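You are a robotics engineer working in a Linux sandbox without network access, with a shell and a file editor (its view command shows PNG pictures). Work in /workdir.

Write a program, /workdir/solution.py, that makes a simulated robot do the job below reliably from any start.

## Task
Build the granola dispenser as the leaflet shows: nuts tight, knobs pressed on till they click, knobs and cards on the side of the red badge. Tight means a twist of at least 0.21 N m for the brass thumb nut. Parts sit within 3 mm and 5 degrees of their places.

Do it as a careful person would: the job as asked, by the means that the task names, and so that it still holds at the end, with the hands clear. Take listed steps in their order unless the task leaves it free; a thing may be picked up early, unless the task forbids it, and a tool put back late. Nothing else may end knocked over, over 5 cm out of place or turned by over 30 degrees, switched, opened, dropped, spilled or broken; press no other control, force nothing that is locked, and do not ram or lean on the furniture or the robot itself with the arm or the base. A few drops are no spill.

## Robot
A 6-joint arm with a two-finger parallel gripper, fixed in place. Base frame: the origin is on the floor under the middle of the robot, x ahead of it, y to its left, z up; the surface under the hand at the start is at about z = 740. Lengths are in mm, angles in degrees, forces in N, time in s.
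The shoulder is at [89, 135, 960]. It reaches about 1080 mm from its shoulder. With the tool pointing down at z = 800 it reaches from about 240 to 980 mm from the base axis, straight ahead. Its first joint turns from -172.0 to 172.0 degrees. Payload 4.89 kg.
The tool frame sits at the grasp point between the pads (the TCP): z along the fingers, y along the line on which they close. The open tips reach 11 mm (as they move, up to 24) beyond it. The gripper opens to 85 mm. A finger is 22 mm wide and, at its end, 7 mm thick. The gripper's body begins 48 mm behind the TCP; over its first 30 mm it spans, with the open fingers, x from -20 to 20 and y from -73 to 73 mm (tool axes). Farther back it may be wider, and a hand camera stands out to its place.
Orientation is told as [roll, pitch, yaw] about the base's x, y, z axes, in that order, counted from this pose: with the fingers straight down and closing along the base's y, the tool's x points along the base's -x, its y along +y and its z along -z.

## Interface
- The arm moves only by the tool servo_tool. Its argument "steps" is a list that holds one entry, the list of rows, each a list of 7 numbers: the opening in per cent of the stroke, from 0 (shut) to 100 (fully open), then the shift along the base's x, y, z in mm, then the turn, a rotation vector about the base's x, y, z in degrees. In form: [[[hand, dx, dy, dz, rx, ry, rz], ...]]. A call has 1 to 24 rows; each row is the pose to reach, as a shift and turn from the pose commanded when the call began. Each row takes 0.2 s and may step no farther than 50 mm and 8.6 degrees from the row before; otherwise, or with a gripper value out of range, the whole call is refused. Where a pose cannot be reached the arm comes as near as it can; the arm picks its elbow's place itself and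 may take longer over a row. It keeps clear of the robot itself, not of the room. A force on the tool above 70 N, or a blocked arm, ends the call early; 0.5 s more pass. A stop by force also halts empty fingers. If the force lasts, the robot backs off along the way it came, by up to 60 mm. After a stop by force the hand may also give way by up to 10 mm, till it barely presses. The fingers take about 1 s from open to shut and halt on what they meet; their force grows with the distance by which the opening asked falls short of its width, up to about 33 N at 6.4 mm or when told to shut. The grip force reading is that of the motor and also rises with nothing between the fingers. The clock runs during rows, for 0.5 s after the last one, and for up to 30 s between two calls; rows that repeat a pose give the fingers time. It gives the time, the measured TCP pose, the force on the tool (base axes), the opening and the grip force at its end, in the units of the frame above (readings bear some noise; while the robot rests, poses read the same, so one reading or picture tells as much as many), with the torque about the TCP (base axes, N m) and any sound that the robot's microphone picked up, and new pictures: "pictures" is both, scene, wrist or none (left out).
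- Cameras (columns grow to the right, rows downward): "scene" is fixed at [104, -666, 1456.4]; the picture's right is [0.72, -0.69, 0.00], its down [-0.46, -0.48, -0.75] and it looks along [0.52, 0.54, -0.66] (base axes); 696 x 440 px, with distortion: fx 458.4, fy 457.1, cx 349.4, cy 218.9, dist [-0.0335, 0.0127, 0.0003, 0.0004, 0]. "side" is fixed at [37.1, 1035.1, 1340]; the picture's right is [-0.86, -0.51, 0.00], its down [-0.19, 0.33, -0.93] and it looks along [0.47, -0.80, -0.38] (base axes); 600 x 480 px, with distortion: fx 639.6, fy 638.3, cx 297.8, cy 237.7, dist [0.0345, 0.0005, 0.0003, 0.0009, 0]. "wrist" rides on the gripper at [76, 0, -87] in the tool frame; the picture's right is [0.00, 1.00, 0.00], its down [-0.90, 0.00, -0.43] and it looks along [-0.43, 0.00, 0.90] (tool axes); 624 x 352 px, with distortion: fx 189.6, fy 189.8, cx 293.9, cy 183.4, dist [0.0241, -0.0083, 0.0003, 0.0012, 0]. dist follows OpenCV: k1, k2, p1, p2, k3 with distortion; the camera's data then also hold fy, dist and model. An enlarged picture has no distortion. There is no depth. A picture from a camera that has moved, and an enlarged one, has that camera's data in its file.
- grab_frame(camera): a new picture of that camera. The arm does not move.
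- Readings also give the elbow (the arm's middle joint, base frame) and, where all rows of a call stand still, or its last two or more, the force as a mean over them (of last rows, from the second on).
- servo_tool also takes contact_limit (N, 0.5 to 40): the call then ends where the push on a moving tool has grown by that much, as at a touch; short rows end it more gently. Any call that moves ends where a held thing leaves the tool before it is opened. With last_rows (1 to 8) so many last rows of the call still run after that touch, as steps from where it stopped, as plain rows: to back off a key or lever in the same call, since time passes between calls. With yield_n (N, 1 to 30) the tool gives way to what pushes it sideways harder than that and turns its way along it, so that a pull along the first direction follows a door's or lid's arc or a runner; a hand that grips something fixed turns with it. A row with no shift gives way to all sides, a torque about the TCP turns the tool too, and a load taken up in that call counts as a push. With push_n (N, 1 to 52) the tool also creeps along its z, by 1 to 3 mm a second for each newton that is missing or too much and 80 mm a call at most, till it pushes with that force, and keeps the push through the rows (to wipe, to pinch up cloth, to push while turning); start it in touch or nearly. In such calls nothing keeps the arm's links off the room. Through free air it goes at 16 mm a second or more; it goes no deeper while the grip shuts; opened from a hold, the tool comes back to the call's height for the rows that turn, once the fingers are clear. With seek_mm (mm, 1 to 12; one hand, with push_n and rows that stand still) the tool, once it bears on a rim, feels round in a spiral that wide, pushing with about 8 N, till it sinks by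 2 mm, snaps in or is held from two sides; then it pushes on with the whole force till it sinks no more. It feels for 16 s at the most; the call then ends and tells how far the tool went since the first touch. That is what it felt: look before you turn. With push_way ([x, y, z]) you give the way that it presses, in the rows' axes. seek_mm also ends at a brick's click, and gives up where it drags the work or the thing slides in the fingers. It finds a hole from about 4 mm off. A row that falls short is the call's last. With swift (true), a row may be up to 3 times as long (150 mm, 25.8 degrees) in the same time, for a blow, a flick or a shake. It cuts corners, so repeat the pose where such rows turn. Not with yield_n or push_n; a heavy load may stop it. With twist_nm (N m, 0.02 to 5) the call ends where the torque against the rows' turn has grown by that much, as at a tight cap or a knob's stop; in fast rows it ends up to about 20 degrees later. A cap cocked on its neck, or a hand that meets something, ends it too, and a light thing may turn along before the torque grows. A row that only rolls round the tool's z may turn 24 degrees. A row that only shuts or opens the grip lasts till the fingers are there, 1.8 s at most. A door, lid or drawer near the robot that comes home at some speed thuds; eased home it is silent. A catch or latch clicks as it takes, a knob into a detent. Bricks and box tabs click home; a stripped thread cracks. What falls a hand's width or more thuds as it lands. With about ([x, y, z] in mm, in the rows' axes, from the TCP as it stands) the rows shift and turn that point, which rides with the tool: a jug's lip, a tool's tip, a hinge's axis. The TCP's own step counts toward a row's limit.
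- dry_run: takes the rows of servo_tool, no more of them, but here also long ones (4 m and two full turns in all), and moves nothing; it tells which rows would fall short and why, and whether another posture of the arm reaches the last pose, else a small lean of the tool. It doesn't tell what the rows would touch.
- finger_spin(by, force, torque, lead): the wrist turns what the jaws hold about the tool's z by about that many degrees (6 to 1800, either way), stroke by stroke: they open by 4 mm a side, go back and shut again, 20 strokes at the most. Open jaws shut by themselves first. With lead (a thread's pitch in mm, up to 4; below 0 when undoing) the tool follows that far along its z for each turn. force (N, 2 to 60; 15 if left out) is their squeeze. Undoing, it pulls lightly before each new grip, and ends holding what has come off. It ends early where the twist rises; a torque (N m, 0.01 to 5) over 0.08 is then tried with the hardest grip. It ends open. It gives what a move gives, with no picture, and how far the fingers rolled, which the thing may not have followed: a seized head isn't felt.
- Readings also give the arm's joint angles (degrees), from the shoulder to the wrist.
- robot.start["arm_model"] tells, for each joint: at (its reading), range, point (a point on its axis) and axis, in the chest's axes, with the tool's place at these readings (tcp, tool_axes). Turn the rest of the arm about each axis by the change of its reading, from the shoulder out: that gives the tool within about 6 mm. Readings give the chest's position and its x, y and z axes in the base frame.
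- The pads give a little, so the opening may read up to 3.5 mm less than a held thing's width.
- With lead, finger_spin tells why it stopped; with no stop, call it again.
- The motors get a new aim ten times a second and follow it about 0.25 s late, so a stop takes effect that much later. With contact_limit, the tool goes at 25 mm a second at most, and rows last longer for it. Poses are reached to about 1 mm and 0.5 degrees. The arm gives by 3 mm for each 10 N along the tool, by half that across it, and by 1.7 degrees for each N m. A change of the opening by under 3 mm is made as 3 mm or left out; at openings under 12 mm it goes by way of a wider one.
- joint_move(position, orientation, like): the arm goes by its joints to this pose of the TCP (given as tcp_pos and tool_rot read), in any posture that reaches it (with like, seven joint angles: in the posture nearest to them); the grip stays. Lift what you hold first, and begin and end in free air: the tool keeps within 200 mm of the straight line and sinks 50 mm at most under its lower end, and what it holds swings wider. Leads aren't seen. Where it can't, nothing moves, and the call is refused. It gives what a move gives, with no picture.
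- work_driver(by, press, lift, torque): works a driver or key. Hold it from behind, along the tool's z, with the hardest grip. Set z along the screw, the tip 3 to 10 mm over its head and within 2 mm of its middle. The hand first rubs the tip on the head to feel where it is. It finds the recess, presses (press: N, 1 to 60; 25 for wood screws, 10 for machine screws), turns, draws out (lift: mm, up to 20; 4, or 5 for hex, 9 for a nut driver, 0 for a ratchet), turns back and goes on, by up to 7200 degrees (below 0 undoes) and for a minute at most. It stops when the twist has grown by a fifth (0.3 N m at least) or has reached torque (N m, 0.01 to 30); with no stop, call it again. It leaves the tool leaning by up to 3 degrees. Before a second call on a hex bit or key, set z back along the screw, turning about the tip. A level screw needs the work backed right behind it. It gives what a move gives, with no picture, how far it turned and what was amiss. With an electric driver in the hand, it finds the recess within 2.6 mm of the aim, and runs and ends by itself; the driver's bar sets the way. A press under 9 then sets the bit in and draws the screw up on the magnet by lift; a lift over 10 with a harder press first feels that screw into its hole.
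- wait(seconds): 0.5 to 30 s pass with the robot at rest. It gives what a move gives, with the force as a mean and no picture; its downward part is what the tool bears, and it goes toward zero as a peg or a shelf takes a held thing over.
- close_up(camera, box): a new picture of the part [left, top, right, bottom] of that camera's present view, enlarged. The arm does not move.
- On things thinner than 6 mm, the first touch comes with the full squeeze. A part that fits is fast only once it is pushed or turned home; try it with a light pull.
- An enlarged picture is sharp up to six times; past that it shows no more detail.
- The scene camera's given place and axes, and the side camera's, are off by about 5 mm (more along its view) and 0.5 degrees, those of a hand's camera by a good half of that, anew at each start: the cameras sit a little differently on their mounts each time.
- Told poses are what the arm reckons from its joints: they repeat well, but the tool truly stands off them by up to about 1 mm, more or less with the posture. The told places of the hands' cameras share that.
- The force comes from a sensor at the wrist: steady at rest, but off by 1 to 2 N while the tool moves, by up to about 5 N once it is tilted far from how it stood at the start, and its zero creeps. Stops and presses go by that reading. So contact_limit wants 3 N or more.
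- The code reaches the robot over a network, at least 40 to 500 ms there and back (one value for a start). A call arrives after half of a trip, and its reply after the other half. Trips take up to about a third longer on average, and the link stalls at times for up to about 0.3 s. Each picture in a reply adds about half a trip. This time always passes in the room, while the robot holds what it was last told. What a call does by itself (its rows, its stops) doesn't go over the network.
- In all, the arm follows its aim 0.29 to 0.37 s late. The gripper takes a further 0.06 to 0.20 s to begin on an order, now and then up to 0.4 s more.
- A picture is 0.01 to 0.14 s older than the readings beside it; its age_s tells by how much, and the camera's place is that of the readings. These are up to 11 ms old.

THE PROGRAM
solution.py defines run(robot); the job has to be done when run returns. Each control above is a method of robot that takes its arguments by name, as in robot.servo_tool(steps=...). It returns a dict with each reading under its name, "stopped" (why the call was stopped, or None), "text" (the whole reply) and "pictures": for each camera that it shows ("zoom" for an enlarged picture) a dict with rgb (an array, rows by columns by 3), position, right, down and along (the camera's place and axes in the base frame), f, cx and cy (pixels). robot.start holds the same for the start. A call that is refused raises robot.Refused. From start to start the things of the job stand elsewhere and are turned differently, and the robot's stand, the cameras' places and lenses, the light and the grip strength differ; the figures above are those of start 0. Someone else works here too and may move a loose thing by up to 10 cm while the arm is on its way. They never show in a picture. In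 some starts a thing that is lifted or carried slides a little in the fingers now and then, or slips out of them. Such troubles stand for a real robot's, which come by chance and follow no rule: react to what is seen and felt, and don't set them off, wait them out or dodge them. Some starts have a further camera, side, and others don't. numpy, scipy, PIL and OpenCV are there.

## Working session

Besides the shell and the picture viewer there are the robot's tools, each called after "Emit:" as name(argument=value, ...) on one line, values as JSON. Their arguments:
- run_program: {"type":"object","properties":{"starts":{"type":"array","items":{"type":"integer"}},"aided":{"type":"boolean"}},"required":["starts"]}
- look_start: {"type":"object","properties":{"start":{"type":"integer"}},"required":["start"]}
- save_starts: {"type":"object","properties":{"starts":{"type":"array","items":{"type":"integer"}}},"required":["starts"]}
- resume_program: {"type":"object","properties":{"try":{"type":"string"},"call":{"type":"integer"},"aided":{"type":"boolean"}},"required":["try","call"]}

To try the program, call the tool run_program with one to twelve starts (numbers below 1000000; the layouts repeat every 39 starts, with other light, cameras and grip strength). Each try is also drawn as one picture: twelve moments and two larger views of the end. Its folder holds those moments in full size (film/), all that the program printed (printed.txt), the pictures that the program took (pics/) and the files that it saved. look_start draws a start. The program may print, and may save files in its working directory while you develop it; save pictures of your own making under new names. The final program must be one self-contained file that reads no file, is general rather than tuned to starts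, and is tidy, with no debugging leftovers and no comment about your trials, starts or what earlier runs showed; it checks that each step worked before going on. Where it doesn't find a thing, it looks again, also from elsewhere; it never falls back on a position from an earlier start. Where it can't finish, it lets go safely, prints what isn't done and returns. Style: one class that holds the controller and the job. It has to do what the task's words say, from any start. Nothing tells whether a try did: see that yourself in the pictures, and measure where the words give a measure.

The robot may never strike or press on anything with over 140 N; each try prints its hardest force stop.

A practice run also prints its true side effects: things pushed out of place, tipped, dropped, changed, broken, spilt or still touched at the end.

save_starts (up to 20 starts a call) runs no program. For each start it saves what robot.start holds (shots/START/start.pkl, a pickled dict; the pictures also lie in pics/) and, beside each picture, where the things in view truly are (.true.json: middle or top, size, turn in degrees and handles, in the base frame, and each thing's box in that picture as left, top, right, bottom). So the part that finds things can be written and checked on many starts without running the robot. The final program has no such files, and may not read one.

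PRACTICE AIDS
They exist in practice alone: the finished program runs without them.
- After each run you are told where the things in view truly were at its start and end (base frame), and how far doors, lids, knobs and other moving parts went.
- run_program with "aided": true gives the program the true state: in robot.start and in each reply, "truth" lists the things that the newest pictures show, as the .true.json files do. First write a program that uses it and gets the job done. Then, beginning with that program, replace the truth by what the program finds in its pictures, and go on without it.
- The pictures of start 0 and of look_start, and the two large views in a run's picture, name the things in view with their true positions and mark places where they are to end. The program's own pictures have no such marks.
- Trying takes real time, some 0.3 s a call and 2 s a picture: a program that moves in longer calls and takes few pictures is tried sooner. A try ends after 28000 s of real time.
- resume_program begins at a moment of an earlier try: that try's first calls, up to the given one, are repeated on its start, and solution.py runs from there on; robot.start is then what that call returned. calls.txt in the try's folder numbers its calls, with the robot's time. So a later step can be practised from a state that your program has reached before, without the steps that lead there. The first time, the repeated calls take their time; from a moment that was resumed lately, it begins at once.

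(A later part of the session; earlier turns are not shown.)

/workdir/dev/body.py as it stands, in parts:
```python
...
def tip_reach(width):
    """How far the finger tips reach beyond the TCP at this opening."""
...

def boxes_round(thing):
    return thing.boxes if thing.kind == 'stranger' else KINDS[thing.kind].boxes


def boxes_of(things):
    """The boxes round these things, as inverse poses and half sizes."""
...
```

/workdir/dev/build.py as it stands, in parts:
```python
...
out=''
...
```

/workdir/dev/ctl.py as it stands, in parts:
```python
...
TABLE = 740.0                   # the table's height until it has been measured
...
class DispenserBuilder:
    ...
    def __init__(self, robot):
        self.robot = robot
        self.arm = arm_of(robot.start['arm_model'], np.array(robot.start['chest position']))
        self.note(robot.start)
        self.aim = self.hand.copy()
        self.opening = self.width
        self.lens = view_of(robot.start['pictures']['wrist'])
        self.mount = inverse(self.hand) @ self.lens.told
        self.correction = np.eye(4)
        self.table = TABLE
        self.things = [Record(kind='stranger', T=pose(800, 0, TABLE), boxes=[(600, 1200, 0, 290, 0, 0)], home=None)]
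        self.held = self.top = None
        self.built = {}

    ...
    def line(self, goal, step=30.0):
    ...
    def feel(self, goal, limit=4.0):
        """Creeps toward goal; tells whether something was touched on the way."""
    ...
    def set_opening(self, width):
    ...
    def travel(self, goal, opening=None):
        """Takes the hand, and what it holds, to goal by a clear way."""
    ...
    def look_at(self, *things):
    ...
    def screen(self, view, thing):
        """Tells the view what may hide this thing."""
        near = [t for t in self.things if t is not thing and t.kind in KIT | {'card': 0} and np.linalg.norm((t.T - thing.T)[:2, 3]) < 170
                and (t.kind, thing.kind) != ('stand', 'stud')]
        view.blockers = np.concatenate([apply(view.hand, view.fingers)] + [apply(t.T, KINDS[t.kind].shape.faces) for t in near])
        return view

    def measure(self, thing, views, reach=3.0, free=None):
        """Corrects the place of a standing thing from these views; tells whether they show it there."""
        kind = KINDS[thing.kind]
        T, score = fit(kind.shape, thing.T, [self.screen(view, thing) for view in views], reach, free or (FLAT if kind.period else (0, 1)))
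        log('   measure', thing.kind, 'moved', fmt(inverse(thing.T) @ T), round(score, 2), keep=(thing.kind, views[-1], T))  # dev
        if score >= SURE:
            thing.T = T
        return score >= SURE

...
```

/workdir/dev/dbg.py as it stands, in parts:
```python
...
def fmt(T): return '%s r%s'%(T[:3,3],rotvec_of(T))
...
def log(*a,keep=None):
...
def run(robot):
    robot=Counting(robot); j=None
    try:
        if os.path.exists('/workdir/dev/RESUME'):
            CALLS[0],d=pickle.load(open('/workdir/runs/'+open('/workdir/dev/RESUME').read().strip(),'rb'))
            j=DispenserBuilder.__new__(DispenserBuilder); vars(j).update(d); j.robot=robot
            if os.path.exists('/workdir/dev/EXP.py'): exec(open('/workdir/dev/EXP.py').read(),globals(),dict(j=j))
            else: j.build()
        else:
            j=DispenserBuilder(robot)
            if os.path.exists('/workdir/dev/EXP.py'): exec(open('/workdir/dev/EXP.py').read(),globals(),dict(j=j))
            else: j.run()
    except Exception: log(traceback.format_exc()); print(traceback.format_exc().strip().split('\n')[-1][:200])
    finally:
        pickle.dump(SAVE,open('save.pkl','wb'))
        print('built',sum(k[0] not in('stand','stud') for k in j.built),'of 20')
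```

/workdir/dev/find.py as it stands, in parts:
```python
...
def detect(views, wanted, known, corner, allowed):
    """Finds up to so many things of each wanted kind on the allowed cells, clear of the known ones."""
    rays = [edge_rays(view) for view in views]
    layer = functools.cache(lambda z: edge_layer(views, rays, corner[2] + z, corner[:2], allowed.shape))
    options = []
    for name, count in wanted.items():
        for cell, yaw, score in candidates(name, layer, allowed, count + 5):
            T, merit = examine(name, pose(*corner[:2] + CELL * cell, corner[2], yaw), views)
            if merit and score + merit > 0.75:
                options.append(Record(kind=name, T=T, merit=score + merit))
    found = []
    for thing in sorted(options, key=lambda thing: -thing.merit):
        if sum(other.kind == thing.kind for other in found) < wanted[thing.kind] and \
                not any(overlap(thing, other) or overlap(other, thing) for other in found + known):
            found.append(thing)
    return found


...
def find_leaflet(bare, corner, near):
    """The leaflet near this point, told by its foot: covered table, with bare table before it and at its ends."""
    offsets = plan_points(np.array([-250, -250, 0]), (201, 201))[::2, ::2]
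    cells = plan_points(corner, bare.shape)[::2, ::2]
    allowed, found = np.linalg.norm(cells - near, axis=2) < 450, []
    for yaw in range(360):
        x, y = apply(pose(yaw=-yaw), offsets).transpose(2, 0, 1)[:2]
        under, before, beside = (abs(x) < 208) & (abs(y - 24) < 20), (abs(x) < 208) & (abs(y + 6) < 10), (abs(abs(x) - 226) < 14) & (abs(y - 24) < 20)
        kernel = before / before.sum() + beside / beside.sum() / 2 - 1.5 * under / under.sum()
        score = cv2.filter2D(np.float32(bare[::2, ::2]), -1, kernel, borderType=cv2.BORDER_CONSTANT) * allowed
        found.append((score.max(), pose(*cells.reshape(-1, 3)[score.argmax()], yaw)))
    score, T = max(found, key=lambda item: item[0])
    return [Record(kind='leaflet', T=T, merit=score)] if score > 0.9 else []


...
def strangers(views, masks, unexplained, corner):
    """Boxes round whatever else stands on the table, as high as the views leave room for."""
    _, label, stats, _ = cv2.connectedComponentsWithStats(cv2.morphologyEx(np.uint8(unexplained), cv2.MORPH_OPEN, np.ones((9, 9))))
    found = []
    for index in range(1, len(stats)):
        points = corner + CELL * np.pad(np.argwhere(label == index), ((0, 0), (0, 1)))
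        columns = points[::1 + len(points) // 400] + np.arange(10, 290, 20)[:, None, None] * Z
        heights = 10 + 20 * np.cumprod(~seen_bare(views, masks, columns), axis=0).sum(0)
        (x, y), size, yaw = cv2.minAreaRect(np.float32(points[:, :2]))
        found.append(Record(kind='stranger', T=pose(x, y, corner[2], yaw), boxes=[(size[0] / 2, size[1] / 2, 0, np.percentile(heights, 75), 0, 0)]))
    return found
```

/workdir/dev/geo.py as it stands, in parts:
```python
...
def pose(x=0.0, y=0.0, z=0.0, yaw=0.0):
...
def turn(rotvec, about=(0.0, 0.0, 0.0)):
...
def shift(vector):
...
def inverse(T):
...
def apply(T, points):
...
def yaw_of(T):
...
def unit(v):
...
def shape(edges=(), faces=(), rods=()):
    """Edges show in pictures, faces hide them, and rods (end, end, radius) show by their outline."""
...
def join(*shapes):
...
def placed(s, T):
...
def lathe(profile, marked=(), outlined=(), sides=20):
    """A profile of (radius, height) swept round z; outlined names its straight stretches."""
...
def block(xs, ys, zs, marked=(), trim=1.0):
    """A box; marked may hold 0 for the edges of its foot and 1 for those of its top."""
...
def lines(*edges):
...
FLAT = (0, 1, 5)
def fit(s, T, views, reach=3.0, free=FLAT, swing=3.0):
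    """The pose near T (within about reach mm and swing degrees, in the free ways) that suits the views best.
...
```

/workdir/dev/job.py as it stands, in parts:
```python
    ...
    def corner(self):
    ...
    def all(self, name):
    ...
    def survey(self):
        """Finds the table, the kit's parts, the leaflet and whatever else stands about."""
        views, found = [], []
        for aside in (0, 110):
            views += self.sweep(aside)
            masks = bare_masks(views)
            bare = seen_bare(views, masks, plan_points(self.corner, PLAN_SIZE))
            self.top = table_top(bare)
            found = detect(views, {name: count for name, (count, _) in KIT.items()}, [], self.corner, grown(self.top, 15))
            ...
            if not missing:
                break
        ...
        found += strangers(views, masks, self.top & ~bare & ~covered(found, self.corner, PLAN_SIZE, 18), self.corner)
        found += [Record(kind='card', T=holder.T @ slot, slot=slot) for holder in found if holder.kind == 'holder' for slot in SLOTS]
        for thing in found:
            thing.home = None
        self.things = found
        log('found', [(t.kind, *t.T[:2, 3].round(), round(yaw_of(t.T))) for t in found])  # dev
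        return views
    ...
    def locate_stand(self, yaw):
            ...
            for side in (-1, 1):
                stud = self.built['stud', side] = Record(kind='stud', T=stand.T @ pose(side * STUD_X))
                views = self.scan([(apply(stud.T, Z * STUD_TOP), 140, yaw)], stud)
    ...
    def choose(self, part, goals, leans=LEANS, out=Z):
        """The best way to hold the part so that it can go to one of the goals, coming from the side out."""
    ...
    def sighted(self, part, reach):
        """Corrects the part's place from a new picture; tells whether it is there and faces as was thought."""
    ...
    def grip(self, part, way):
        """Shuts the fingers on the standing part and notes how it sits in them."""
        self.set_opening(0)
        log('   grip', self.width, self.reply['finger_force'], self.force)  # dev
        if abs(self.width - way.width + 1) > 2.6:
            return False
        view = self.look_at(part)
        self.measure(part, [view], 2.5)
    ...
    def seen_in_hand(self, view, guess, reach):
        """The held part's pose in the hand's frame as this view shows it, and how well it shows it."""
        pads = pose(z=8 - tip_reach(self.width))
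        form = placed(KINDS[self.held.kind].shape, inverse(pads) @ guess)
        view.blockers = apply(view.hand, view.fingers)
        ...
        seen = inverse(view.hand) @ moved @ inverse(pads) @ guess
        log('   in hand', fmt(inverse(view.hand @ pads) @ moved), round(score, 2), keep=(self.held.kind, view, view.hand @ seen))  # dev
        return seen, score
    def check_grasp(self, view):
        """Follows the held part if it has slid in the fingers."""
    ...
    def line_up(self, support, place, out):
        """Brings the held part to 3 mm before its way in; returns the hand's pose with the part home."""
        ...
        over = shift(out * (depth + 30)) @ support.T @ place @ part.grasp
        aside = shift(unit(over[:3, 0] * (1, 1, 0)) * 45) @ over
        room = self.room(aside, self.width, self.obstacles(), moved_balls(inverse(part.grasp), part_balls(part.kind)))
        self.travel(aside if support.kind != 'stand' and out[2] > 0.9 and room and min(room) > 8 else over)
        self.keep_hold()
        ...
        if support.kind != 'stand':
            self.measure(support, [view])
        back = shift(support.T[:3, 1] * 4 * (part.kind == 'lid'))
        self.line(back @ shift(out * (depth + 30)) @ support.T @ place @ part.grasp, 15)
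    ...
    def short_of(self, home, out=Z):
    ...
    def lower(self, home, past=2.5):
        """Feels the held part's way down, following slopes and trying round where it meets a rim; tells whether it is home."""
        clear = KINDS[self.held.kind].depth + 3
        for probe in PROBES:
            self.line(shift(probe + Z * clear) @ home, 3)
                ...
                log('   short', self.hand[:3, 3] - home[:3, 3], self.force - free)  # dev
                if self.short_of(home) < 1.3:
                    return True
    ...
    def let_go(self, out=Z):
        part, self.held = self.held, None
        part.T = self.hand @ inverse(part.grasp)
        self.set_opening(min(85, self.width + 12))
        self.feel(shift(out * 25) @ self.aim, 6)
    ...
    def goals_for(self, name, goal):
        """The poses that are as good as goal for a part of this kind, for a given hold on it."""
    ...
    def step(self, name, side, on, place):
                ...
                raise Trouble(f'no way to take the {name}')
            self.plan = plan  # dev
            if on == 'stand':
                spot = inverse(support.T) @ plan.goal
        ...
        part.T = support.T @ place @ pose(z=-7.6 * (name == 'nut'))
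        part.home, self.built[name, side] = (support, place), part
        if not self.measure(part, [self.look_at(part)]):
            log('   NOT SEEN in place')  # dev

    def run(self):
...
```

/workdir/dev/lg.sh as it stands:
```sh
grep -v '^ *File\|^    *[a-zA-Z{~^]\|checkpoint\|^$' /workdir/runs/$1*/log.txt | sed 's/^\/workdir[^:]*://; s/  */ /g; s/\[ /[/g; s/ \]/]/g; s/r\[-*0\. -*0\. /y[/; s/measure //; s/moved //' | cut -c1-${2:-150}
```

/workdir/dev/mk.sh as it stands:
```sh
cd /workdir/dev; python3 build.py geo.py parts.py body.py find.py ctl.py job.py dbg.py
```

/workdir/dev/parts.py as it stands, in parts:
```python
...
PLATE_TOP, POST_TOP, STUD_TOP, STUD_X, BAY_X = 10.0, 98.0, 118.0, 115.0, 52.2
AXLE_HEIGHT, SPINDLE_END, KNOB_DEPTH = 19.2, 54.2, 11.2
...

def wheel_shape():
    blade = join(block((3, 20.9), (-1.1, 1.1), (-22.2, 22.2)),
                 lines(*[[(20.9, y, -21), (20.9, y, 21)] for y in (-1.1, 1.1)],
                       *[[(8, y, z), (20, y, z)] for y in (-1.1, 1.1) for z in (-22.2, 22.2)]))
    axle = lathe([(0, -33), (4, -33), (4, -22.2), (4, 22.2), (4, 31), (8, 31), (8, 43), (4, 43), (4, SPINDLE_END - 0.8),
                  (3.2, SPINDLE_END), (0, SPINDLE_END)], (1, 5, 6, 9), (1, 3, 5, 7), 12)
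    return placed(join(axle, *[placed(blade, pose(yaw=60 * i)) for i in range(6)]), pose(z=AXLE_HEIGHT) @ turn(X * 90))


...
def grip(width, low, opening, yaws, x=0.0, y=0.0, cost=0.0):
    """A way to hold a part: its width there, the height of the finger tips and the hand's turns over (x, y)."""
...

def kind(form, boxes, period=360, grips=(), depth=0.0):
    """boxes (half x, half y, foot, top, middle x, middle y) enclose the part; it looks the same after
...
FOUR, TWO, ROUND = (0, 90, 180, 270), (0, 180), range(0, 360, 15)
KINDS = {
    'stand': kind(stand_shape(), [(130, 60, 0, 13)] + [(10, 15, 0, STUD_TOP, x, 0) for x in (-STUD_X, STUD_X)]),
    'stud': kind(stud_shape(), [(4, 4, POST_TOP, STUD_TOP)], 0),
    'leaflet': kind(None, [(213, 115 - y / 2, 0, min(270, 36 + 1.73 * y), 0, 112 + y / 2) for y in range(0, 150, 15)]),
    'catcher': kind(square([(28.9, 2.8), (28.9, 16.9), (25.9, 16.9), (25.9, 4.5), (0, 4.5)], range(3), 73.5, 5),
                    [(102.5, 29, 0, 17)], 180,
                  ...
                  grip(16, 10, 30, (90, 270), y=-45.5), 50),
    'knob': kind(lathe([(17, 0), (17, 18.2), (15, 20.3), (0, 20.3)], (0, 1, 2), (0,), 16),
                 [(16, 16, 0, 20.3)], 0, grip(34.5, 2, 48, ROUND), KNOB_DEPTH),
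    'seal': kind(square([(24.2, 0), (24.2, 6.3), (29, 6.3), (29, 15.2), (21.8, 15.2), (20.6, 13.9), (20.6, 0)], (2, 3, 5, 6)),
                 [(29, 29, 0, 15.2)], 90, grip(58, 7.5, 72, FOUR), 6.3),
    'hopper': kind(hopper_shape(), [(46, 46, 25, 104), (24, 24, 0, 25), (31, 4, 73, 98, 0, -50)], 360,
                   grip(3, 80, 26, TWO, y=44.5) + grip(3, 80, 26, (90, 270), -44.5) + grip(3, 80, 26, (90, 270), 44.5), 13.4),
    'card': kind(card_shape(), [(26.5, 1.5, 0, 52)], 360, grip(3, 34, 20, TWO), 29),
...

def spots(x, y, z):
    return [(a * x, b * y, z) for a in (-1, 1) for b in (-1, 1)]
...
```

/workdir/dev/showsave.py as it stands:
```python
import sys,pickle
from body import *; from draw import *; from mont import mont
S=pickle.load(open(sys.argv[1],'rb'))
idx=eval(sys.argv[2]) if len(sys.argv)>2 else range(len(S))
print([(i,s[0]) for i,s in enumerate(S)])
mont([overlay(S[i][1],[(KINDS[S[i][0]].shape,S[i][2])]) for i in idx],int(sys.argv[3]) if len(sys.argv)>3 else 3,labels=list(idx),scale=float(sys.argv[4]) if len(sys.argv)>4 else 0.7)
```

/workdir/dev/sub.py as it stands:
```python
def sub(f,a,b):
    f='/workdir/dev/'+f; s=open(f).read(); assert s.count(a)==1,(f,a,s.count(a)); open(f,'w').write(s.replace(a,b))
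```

View /tmp/a.png

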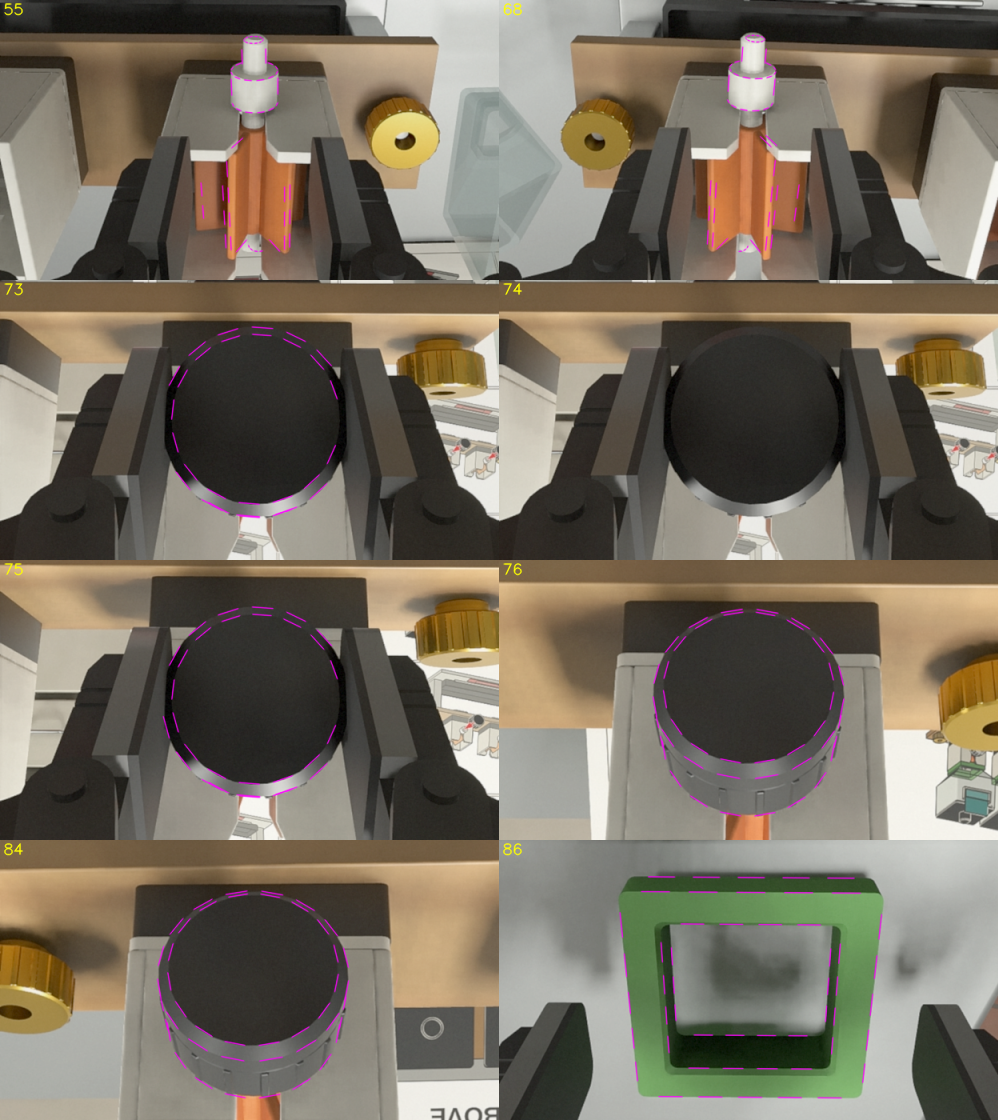

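```bash
cd /workdir/dev; python3 - <<'E'
from sub import sub
sub('parts.py',"""def wheel_shape():
    blade = join(block((3, 20.9), (-1.1, 1.1), (-22.2, 22.2)),
                 lines(*[[(20.9, y, -21), (20.9, y, 21)] for y in (-1.1, 1.1)],
                       *[[(8, y, z), (20, y, z)] for y in (-1.1, 1.1) for z in (-22.2, 22.2)]))
    axle = lathe([(0, -33), (4, -33), (4, -22.2), (4, 22.2), (4, 31), (8, 31), (8, 43), (4, 43), (4, SPINDLE_END - 0.8),
                  (3.2, SPINDLE_END), (0, SPINDLE_END)], (1, 5, 6, 9), (1, 3, 5, 7), 12)
    return placed(join(axle, *[placed(blade, pose(yaw=60 * i)) for i in range(6)]), pose(z=AXLE_HEIGHT) @ turn(X * 90))
""","""def wheel_shape(whole=True):
    \"\"\"The wheel, or only its collar and spindle, which look the same however it is turned on its axle.\"\"\"
    blade = join(block((3, 20.9), (-1.1, 1.1), (-22.2, 22.2)),
                 lines(*[[(20.9, y, -21), (20.9, y, 21)] for y in (-1.1, 1.1)],
                       *[[(8, y, z), (20, y, z)] for y in (-1.1, 1.1) for z in (-22.2, 22.2)]))
    rest = [lathe([(0, -33), (4, -33), (4, -22.2), (4, 22.2), (4, 31)], (1,), (1, 3), 12)]
    rest += [placed(blade, pose(yaw=60 * i)) for i in range(6)]
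    spindle = lathe([(4, 31), (8, 31), (8, 43), (4, 43), (4, SPINDLE_END - 0.8), (3.2, SPINDLE_END), (0, SPINDLE_END)],
                    (1, 2, 5), (1, 3), 12)
    return placed(join(spindle, *rest * whole), pose(z=AXLE_HEIGHT) @ turn(X * 90))
""")
sub('parts.py',"""    'knob': kind(""","""    'spindle': kind(wheel_shape(False), [(8, 44, 11, 27.5, 0, -11)], 0),
    'knob': kind(""")
sub('parts.py',"grip(58, 7.5, 72, FOUR), 6.3)","wall_grips(8, 7.5, 26, 24.8, FOUR), 6.3)")
sub('parts.py',"""                   grip(3, 80, 26, TWO, y=44.5) + grip(3, 80, 26, (90, 270), -44.5) + grip(3, 80, 26, (90, 270), 44.5), 13.4),""",
"""                   wall_grips(3, 80, 26, 44.5, (0, 90, 270)), 13.4),""")
sub('parts.py',"""def kind(form,""","""def wall_grips(width, low, opening, out, sides):
    \"\"\"Ways to pinch the walls on these sides, which stand so far out from the middle.\"\"\"
    return [way for side in sides for way in grip(width, low, opening, (side, side + 180), *apply(pose(yaw=side), Y * out)[:2])]


def kind(form,""")
sub('job.py',"        aside = shift(unit(over[:3, 0] * (1, 1, 0)) * 45) @ over\n","        aside = shift(unit(over[:3, 0] - out * (over[:3, 0] @ out)) * (30 if part.kind == 'knob' else 45)) @ over\n")
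sub('job.py',"aside if support.kind != 'stand' and out[2] > 0.9 and room","aside if support.kind != 'stand' and room")
sub('job.py',"            self.measure(support, [view])\n","            self.measure(support, [view], free=(0, 2) if support.kind == 'spindle' else None)\n")
sub('job.py',"        clear = KINDS[self.held.kind].depth + 3\n","        depth = KINDS[self.held.kind].depth\n        clear = depth + 3\n")
sub('job.py',"if self.short_of(home) < 1.3:","if self.short_of(home) < np.clip(0.4 * depth, 1.3, 3.5):")
sub('job.py',"        part.home, self.built[name, side] = (support, place), part\n","        part.home, self.built[name, side] = (support, place), part\n        if name == 'wheel':\n            part.kind = 'spindle'\n")
sub('job.py',"        if abs(self.width - way.width + 1) > 2.6:","        if abs(self.width - way.width + 1) > 2.6 and part.kind != 'seal':")
E
sh mk.sh; echo 018_start0/ck_seal-1.pkl > RESUME
```

```text
(no output)
```

Emit:
resume_program(try="018_start0", call=376)

```text
start 0: the program ran to its end; ended at 1240 s after 134 calls; force stops 0; side effects: gd seal1 is still touched; picture: runs/019_start0/film.png
truly, at the start (base frame, mm): crumb catcher middle [520.0, -50.0, 748.0], turned -90.0 degrees; wooden bridge middle [608.0, -49.0, 745.0], turned -91.0 degrees; dispenser chute middle [696.0, 134.0, 758.0], turned -77.0 degrees; wheel housing middle [660.0, 225.0, 770.0], turned -88.0 degrees; hopper seal middle [686.0, 373.0, 747.0], turned 106.0 degrees; clear hopper middle [804.0, 166.0, 792.0], turned -88.0 degrees; hopper lid middle [818.0, 301.0, 754.0], turned -91.0 degrees; paddle wheel middle [546.0, 141.0, 759.0], turned -79.0 degrees; orange granola card middle [601.0, -365.0, 771.0], turned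 -87.0 degrees; dispenser chute middle [666.0, -236.0, 758.0], turned -126.0 degrees; wheel housing middle [936.0, -423.0, 770.0], turned -177.0 degrees; hopper seal middle [532.0, -344.0, 747.0], turned 78.0 degrees; clear hopper middle [798.0, -277.0, 792.0], turned -58.0 degrees; hopper lid middle [745.0, -430.0, 754.0], turned -98.0 degrees; paddle wheel middle [537.0, -230.0, 759.0], turned -98.0 degrees; teal muesli card middle [645.0, -363.0, 771.0], turned -87.0 degrees
truly, at the end (base frame, mm): crumb catcher middle [744.0, -49.0, 759.0], turned -90.0 degrees; wooden bridge middle [745.0, -49.0, 843.0], turned -90.0 degrees; dispenser chute middle [744.0, 2.0, 844.0], turned 180.0 degrees; wheel housing middle [744.0, 2.0, 885.0], turned -90.0 degrees; hopper seal middle [743.0, 2.0, 919.0], turned 89.0 degrees; clear hopper middle [804.0, 166.0, 792.0], turned -88.0 degrees; hopper lid middle [818.0, 301.0, 754.0], turned -91.0 degrees; paddle wheel middle [734.0, 2.0, 888.0], turned -90.0 degrees; orange granola card middle [601.0, -365.0, 771.0], turned -87.0 degrees; dispenser chute middle [745.0, -101.0, 844.0], turned 88.0 degrees; wheel housing middle [743.0, -101.0, 899.0], turned 88.0 degrees; hopper seal middle [743.0, -101.0, 935.0], turned 87.0 degrees; clear hopper middle [798.0, -277.0, 792.0], turned -58.0 degrees; hopper lid middle [745.0, -430.0, 754.0], turned -98.0 degrees; paddle wheel middle [733.0, -101.0, 901.0], turned -92.0 degrees; teal muesli card middle [645.0, -363.0, 771.0], turned -87.0 degrees
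<run_path>.Trouble: the seal does not go in
built 13 of 20
```

```bash
cd /workdir/dev; sh lg.sh 019 | grep -v "stop touch" | cut -c1-110 | head -120
```

```text
 376 STEP seal -1 lean 0 cost 4.8 at [685.33 372.25 739.7] y[16.75] t 1042.1
 379 seal [0.92 1.36 0.] y[-0.03] 0.93 #0
 382 seal [0.08 0.03 0.] y[0.04] 0.91 #1
 385 grip 8.8 33.3 [0.1 -0.2 0.1]
 386 seal [0.84 -0.23 0.] y[1.01] 0.78 #2
 386 grasp off plan [-0.4 0.06 -0.05] r[0.13 0.27 -0.93]
 386 in hand [-1.1 1.34 2.37] r[-0. 0.01 0.] 0.84 #3
 390 in hand [0.07 -0.19 -0.21] r[-0. -0.3 -0.] 0.77 #4
 390 housing [1.21 -1.62 0.] y[0.09] 0.71 #5
 393 in hand [0. 0.05 -0.08] r[-0. 0.43 0.] 0.82 #6
 395 short [0.24 -0.07 4.37] [0.4 0.4 0.4]
 398 short [1.64 0.23 3.97] [0.1 -0.6 0.7]
 401 short [0.64 1.13 3.57] [0.3 0. 0.4]
 404 short [-0.26 0.43 3.07] [-0.1 -0.1 0.1]
 407 short [-0.56 0.03 2.77] [-0.3 -0.4 0.4]
 410 short [-0.16 -1.07 2.17] [0.8 -0.9 1.]
 414 seal [1. 0.83 0.] y[0.12] 0.63 #7
 414 STEP seal 1 lean 0 cost 5.6 at [532.93 -344.49 739.7] y[78.23] t 1103.2
 416 seal [1.32 0.02 0.] y[0.01] 0.93 #8
 419 seal [0.11 -0.2 0.] y[-0.01] 0.91 #9
 422 grip 8.8 32.9 [0.2 -0.4 0.]
 423 seal [-0.29 -0.65 0.] y[1.52] 0.65 #10
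 423 grasp off plan [-0.35 0.53 -0.18] r[-0.13 0.22 -1.65]
 423 in hand [-1.65 1.88 3.49] r[-0. -0.32 0.] 0.76 #11
 427 in hand [0.01 -0.02 -0.11] r[-0. -0.29 0.] 0.74 #12
 427 housing [1.63 0.4 0.] y[-1.97] 0.66 #13
 430 in hand [-0.01 -0.01 -0.18] r[-0. 0.6 -0.] 0.77 #14
 432 short [-0.21 -0.37 5.89] [0.2 -0.1 0.7]
 435 short [0.89 -0.07 3.89] [0.2 -0.5 1.3]
 438 short [0.79 0.63 3.59] [-0.7 0.2 1.]
 441 short [-0.61 1.33 4.39] [0.6 0.7 1.8]
 444 short [-0.81 0.43 4.19] [0.7 -0.4 0.4]
 447 short [-0.61 -0.87 4.29] [0.5 -0.1 1.]
 450 short [0.19 -0.97 4.89] [0.4 -0.5 1.3]
 454 in hand [0.07 -0.04 -0.67] r[-0. 0.01 -0.] 0.8 #15
 454 housing [-0.57 2.53 0.] y[-0.47] 0.35 #16
 457 in hand [-0.02 0.01 0.05] r[0. 0.18 0.] 0.78 #17
 459 short [0.09 -0.11 3.87] [-0.1 0.1 0.]
 462 short [1.29 -0.11 3.97] [0.2 0.2 2.]
 465 short [0.39 0.69 3.97] [0. 0.6 0.2]
 468 short [-0.31 0.99 3.67] [0.8 0.5 2.5]
 471 short [-0.91 -0.01 3.87] [-0.7 0. 1.1]
 474 short [-0.81 -0.61 3.97] [0.6 -0.2 1.7]
 477 short [0.29 -1.01 4.07] [0.5 -0.5 1.6]
 481 in hand [0.11 -0.03 -0.5] r[0. -0.2 0.] 0.78 #18
 481 housing [-0.88 1.35 0.] y[0.91] 0.4 #19
 484 in hand [-0.03 0.02 0.07] r[-0. 0.29 0.] 0.78 #20
 486 short [0. -0.02 3.54] [0.3 0.1 1.6]
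 489 short [1.1 -0.12 4.34] [1.1 0.8 1.7]
 491 short [1.4 0.58 3.54] [1.3 1. 0.9]
 493 short [1.6 0.98 3.24] [1. 0.3 1.6]
 496 short [0.9 0.78 3.24] [0.5 0.9 1.7]
 499 short [0. 1.08 3.34] [-0.3 0.3 1.5]
 502 short [-0.2 0.38 3.84] [-0.7 0.3 1.6]
 505 short [0.1 -1.32 3.64] [0.4 0.3 1.2]
 508 short [0.7 -1.02 3.34] [0.3 0. 2.3]
 510 Traceback (most recent call last):
<run_path>.Trouble: the seal does not go in
```

```bash
cd /workdir/dev; python3 showsave.py ../runs/019_start0/save.pkl "[2,3,5,7,10,13]" 2 0.8 >/dev/null
```

```text
(no output)
```

View /tmp/a.png

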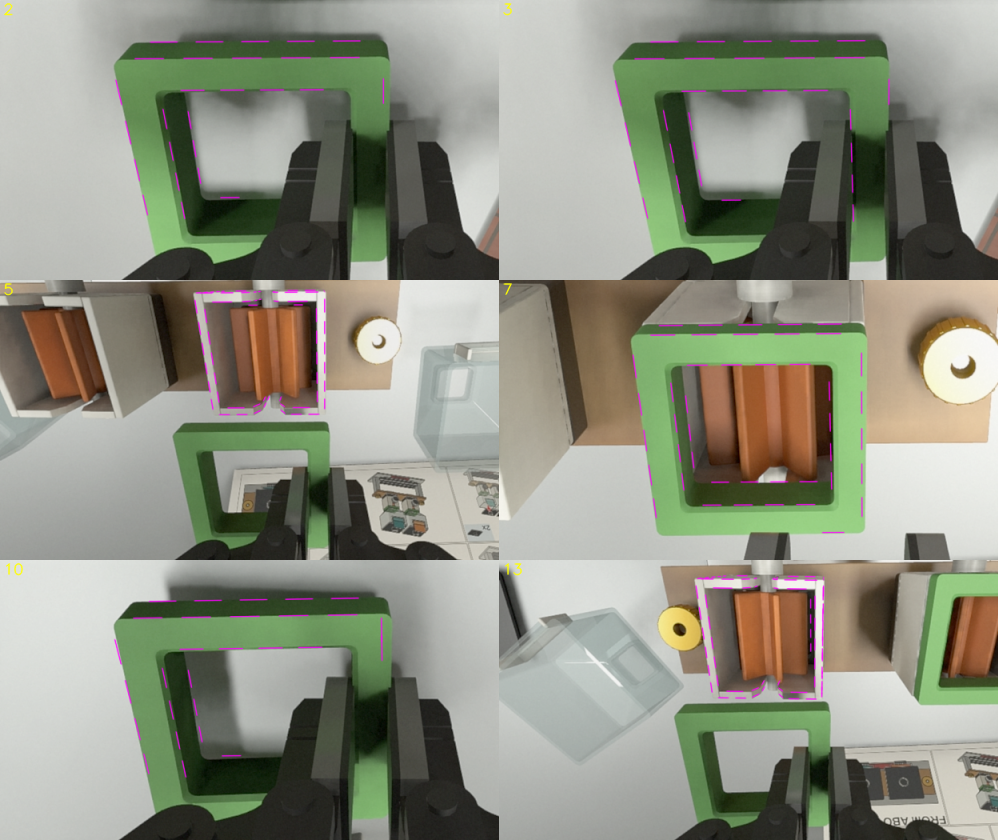

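```bash
cd /workdir/dev; cat > EXP.py <<'E'
part=max([p for p in j.all('seal')],key=lambda p:p.T[1,3]); sup=j.built['housing',-1]
KINDS['seal'].grips=grip(58,7.5,72,FOUR)
goal=sup.T@pose(z=54.7); plan=j.plan=j.choose(part,j.goals_for('seal',goal))
j.travel(shift(Z*117)@part.T@plan.grasp,72); j.sighted(part,7); j.line(shift(Z*16)@part.T@plan.grasp); j.sighted(part,2.5); j.line(shift(Z*16)@part.T@plan.grasp); j.feel(part.T@plan.grasp)
for w in (55,51,45,72,53):
    j.set_opening(w); log(w,j.width,j.reply['finger_force'])
    if w!=72: v=j.look_at(part); j.measure(part,[v],2.5)
part.grasp, part.width, j.held = inverse(part.T) @ v.hand, j.width, part
part.look = j.seen_in_hand(v, inverse(part.grasp), 1.5)[0]
j.line(shift(Z*42)@j.aim,12); log(j.width,j.force)
home=j.line_up(sup,inverse(sup.T)@plan.goal,Z)
j.line(shift(Z*9.3)@home,3)
for lim in (3,4,6):
    j.feel(shift(-Z*2.5)@home,lim); log('short',j.hand[:3,3]-home[:3,3],j.force,j.width)
j.check_grasp(j.look_at(part))
j.held=None; j.set_opening(70); j.line(shift(Z*30)@j.aim); part.T=plan.goal; j.set_opening(42); j.measure(part,[j.look_at(part)],3,(0,1,2))
top=plan.goal@pose(z=15.2+tip_reach(42)); top=top@pose(yaw=yaw_of(inverse(top)@j.aim))
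j.line(shift(Z*10)@top)
for lim in (4,8,12,18,25,35):
    j.feel(shift(-Z*12)@top,lim); log(lim,'top',j.hand[:3,3]-top[:3,3],j.force,j.width)
    j.feel(shift(Z*3)@j.aim,30); j.feel(shift(-Z*12)@top,3); log('    rest',j.hand[:3,3]-top[:3,3])
j.line(shift(Z*40)@j.aim); j.measure(part,[j.look_at(part)],3,(0,1,2))
E
sh mk.sh
```

```text
(no output)
```

Emit:
resume_program(try="018_start0", call=376)

```text
start 0: the program ran to its end; ended at 1115 s after 52 calls; force stops 0; side effects: none; picture: runs/020_start0/film.png
truly, at the start (base frame, mm): crumb catcher middle [520.0, -50.0, 748.0], turned -90.0 degrees; wooden bridge middle [608.0, -49.0, 745.0], turned -91.0 degrees; dispenser chute middle [696.0, 134.0, 758.0], turned -77.0 degrees; wheel housing middle [660.0, 225.0, 770.0], turned -88.0 degrees; hopper seal middle [686.0, 373.0, 747.0], turned 106.0 degrees; clear hopper middle [804.0, 166.0, 792.0], turned -88.0 degrees; hopper lid middle [818.0, 301.0, 754.0], turned -91.0 degrees; paddle wheel middle [546.0, 141.0, 759.0], turned -79.0 degrees; orange granola card middle [601.0, -365.0, 771.0], turned -87.0 degrees; dispenser chute middle [666.0, -236.0, 758.0], turned -126.0 degrees; wheel housing middle [936.0, -423.0, 770.0], turned -177.0 degrees; hopper seal middle [532.0, -344.0, 747.0], turned 78.0 degrees; clear hopper middle [798.0, -277.0, 792.0], turned -58.0 degrees; hopper lid middle [745.0, -430.0, 754.0], turned -98.0 degrees; paddle wheel middle [537.0, -230.0, 759.0], turned -98.0 degrees; teal muesli card middle [645.0, -363.0, 771.0], turned -87.0 degrees
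truly, at the end (base frame, mm): crumb catcher middle [744.0, -49.0, 759.0], turned -90.0 degrees; wooden bridge middle [745.0, -49.0, 843.0], turned -90.0 degrees; dispenser chute middle [745.0, 2.0, 844.0], turned 180.0 degrees; wheel housing middle [744.0, 2.0, 885.0], turned -90.0 degrees; hopper seal middle [745.0, 2.0, 917.0], turned 90.0 degrees; clear hopper middle [804.0, 166.0, 792.0], turned -88.0 degrees; hopper lid middle [818.0, 301.0, 754.0], turned -91.0 degrees; paddle wheel middle [735.0, 2.0, 888.0], turned -90.0 degrees; orange granola card middle [601.0, -365.0, 771.0], turned -87.0 degrees; dispenser chute middle [744.0, -102.0, 844.0], turned 89.0 degrees; wheel housing middle [744.0, -102.0, 885.0], turned 88.0 degrees; hopper seal middle [532.0, -344.0, 747.0], turned 78.0 degrees; clear hopper middle [798.0, -277.0, 792.0], turned -58.0 degrees; hopper lid middle [745.0, -430.0, 754.0], turned -98.0 degrees; paddle wheel middle [733.0, -102.0, 888.0], turned -92.0 degrees; teal muesli card middle [645.0, -363.0, 771.0], turned -87.0 degrees
built 12 of 20
```

```bash
cd /workdir/dev; sh lg.sh 020 | grep -v "stop touch [^h]*$" | cut -c1-110 | head -70; python3 showsave.py ../runs/020_start0/save.pkl "[2,4,8,-3,-2,-1]" 3 0.6 >/dev/null
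```

```text
 379 seal [0.68 1.13 0.] y[-0.05] 0.93 #0
 381 seal [0.19 0.32 0.] y[-0.] 0.9 #1
 384 55 53.6 1.7
 385 seal [0.2 -0.84 0.] y[0.32] 0.74 #2
 386 51 51.6 3.6
 387 seal [-0.06 -0.62 0.] y[0.06] 0.75 #3
 388 45 44.4 8.7
 389 seal [-0.33 -2.42 0.] y[-0.29] 0.82 #4
 390 72 72.0 0.3
 391 53 54.0 1.9
 392 seal [-0.02 3.32 0.] y[0.27] 0.75 #5
 392 in hand [0.27 0.07 -0.57] r[0. -0.66 -0.] 0.77 #6
 393 53.6 [-0.1 -0.8 -0.9]
 395 in hand [0.02 -0.07 -0.08] r[-0. 0.25 0.] 0.77 #7
 395 housing [1.05 -1.61 0.] y[0.02] 0.72 #8
 398 in hand [0.06 0.03 -0.] r[-0. -0.37 0.] 0.79 #9
 400 short [0.49 -0.11 0.44] [-0.1 -0.9 0.] 54.0
 401 short [0.39 -0.31 0.14] [0. -0.6 0.1] 54.0
 402 short [0.19 -0.11 -0.06] [1. -2.2 3.5] 54.5
 403 in hand [-0.3 -0.01 1.48] r[0. 0.65 0.] 0.8 #10
 407 seal [-1.36 -0.55 0.4] y[0.] 0.9 #11
 409 4 top [-0.35 -0.47 0.52] [0.3 -0.2 0.8] 42.0
 411 rest [-0.35 -0.47 0.62]
 412 8 top [-0.35 -0.47 0.52] [0.1 -0.2 1.2] 42.0
 414 rest [-0.35 -0.47 0.72]
 415 12 top [-0.35 -0.47 0.62] [0.5 0.2 1.9] 42.0
 417 rest [-0.65 -0.57 0.72]
 418 18 top [-0.55 -0.37 0.62] [0. -1.1 1.7] 42.0
 420 rest [-0.65 -0.37 0.72]
 421 25 top [-0.35 -0.17 -0.38] [-4. 0. 23.5] 44.0
 423 rest [-0.25 -0.27 0.62]
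 424 35 top [0.15 -0.17 0.12] [-4. 0.3 26.1] 42.8
 426 rest [0.15 -0.07 0.82]
 428 seal [0.94 -0.26 0.2] y[0.] 0.87 #12
```

View /tmp/a.png

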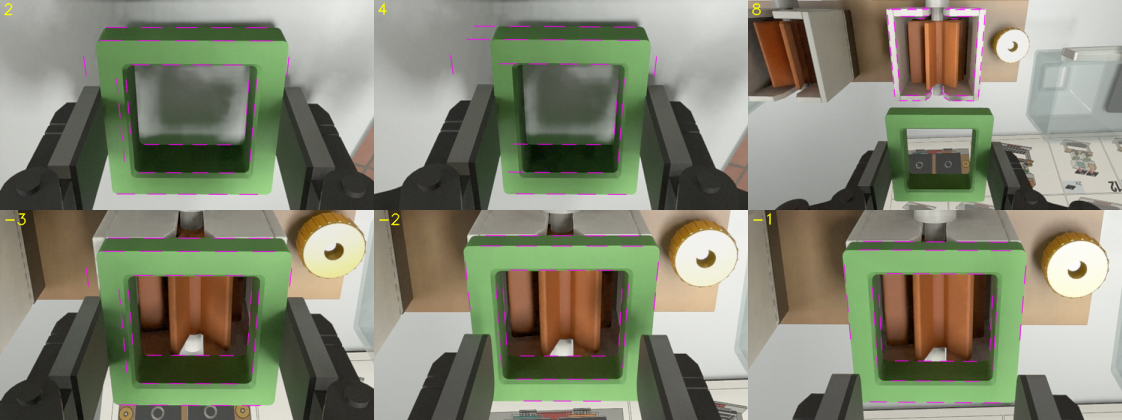

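```bash
cd /workdir/dev; rm EXP.py; python3 - <<'E'
from sub import sub
sub('parts.py',"wall_grips(8, 7.5, 26, 24.8, FOUR), 6.3)","grip(58, 7.5, 72, FOUR), 6.3)")
sub('parts.py',"""    'spindle': kind(wheel_shape(False), [(8, 44, 11, 27.5, 0, -11)], 0),\n""","")
sub('parts.py',"""def spots(x, y, z):""","""def thing_of(name, T, **more):
    \"\"\"A thing in the room; home tells whether it has been built in.\"\"\"
    known = dict(shape=KINDS[name].shape, boxes=KINDS[name].boxes) if name in KINDS else {}
    return Record(kind=name, T=T, home=None, **known | more)


def spots(x, y, z):""")
sub('body.py',"""def boxes_round(thing):
    return thing.boxes if thing.kind == 'stranger' else KINDS[thing.kind].boxes


""","")
sub('body.py',"boxes_round(thing)","thing.boxes")
sub('find.py',"boxes_round(thing)","thing.boxes")
sub('find.py',"Record(kind=name, T=T, merit=score + merit)","thing_of(name, T, merit=score + merit)")
sub('find.py',"Record(kind='leaflet', T=T, merit=score)","thing_of('leaflet', T)")
sub('find.py',"Record(kind='stranger', T=pose(x, y, corner[2], yaw),","thing_of('stranger', pose(x, y, corner[2], yaw),")
sub('ctl.py',"Record(kind='stranger', T=pose(800, 0, TABLE), boxes=[(600, 1200, 0, 290, 0, 0)], home=None)","thing_of('stranger', pose(800, 0, TABLE), boxes=[(600, 1200, 0, 290, 0, 0)])")
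sub('ctl.py',"apply(t.T, KINDS[t.kind].shape.faces)","apply(t.T, t.shape.faces)")
sub('ctl.py',"""        kind = KINDS[thing.kind]
        T, score = fit(kind.shape, thing.T, [self.screen(view, thing) for view in views], reach, free or (FLAT if kind.period else (0, 1)))
        log('   measure', thing.kind, 'moved', fmt(inverse(thing.T) @ T), round(score, 2), keep=(thing.kind, views[-1], T))  # dev""",
"""        free = free or (FLAT if KINDS[thing.kind].period and not (thing.kind == 'wheel' and thing.home) else (0, 1))
        T, score = fit(thing.shape, thing.T, [self.screen(view, thing) for view in views], reach, free)
        log('   measure', thing.kind, 'moved', fmt(inverse(thing.T) @ T), round(score, 2), keep=(thing.shape, views[-1], T))  # dev""")
sub('job.py',"Record(kind='card', T=holder.T @ slot, slot=slot)","thing_of('card', holder.T @ slot, slot=slot)")
sub('job.py',"        for thing in found:\n            thing.home = None\n","")
sub('job.py',"Record(kind='stud', T=stand.T @ pose(side * STUD_X))","thing_of('stud', stand.T @ pose(side * STUD_X))")
sub('job.py',"            part.kind = 'spindle'\n","            part.shape = wheel_shape(whole=False)\n")
sub('job.py',"support.kind == 'spindle'","support.kind == 'wheel'")
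sub('job.py',"placed(KINDS[self.held.kind].shape, inverse(pads) @ guess)","placed(self.held.shape, inverse(pads) @ guess)")
sub('job.py',"keep=(self.held.kind, view","keep=(self.held.shape, view")
sub('job.py',"""        self.set_opening(0)
        log('   grip', self.width, self.reply['finger_force'], self.force)  # dev
        if abs(self.width - way.width + 1) > 2.6 and part.kind != 'seal':
            return False
""","""        soft = part.kind == 'seal'
        self.set_opening(way.width - 7 if soft else 0)
        log('   grip', self.width, self.reply['finger_force'], self.force)  # dev
        if soft:
            part.shape = placed(part.shape, way.T @ np.diag([1, self.width / way.width, 1, 1]) @ inverse(way.T))
        elif abs(self.width - way.width + 1) > 2.6:
            return False
""")
sub('job.py',"""        part.T = self.hand @ inverse(part.grasp)
        self.set_opening(min(85, self.width + 12))""","""        part.T, part.shape = self.hand @ inverse(part.grasp), KINDS[part.kind].shape
        self.set_opening(self.plan.way.opening)""")
sub('job.py',"            self.plan = plan  # dev\n","            self.plan = plan\n")
sub('dbg.py',"j.robot=robot\n","j.robot=robot\n            for t in j.things+list(j.built.values()):\n                if not hasattr(t,'shape'): vars(t).update(vars(thing_of(t.kind,t.T))|vars(t))\n")
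sub('showsave.py',"print([(i,s[0]) for i,s in enumerate(S)])\n","")
sub('showsave.py',"KINDS[S[i][0]].shape","S[i][0]")
E
sh mk.sh
```

```text
(no output)
```

Emit:
resume_program(try="018_start0", call=376)

```text
start 0: the program ran to its end; ended at 1353 s after 183 calls; force stops 0; side effects: gd card0 is still touched; picture: runs/021_start0/film.png
truly, at the start (base frame, mm): crumb catcher middle [520.0, -50.0, 748.0], turned -90.0 degrees; wooden bridge middle [608.0, -49.0, 745.0], turned -91.0 degrees; dispenser chute middle [696.0, 134.0, 758.0], turned -77.0 degrees; wheel housing middle [660.0, 225.0, 770.0], turned -88.0 degrees; hopper seal middle [686.0, 373.0, 747.0], turned 106.0 degrees; clear hopper middle [804.0, 166.0, 792.0], turned -88.0 degrees; hopper lid middle [818.0, 301.0, 754.0], turned -91.0 degrees; paddle wheel middle [546.0, 141.0, 759.0], turned -79.0 degrees; orange granola card middle [601.0, -365.0, 771.0], turned -87.0 degrees; dispenser chute middle [666.0, -236.0, 758.0], turned -126.0 degrees; wheel housing middle [936.0, -423.0, 770.0], turned -177.0 degrees; hopper seal middle [532.0, -344.0, 747.0], turned 78.0 degrees; clear hopper middle [798.0, -277.0, 792.0], turned -58.0 degrees; hopper lid middle [745.0, -430.0, 754.0], turned -98.0 degrees; paddle wheel middle [537.0, -230.0, 759.0], turned -98.0 degrees; teal muesli card middle [645.0, -363.0, 771.0], turned -87.0 degrees
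truly, at the end (base frame, mm): crumb catcher middle [744.0, -49.0, 759.0], turned -90.0 degrees; wooden bridge middle [745.0, -49.0, 843.0], turned -90.0 degrees; dispenser chute middle [744.0, 3.0, 844.0], turned 180.0 degrees; wheel housing middle [744.0, 2.0, 885.0], turned -90.0 degrees; hopper seal middle [744.0, 2.0, 917.0], turned 89.0 degrees; clear hopper middle [740.0, 2.0, 964.0], turned -92.0 degrees; hopper lid middle [818.0, 301.0, 754.0], turned -91.0 degrees; paddle wheel middle [735.0, 2.0, 888.0], turned -90.0 degrees; orange granola card middle [694.0, 6.0, 1056.0], turned -91.0 degrees; dispenser chute middle [744.0, -101.0, 844.0], turned 88.0 degrees; wheel housing middle [744.0, -102.0, 885.0], turned 88.0 degrees; hopper seal middle [744.0, -102.0, 917.0], turned 87.0 degrees; clear hopper middle [739.0, -102.0, 964.0], turned -92.0 degrees; hopper lid middle [745.0, -430.0, 754.0], turned -98.0 degrees; paddle wheel middle [735.0, -102.0, 888.0], turned -92.0 degrees; teal muesli card middle [645.0, -363.0, 771.0], turned -87.0 degrees
<run_path>.Trouble: the card does not go in
built 16 of 20
```

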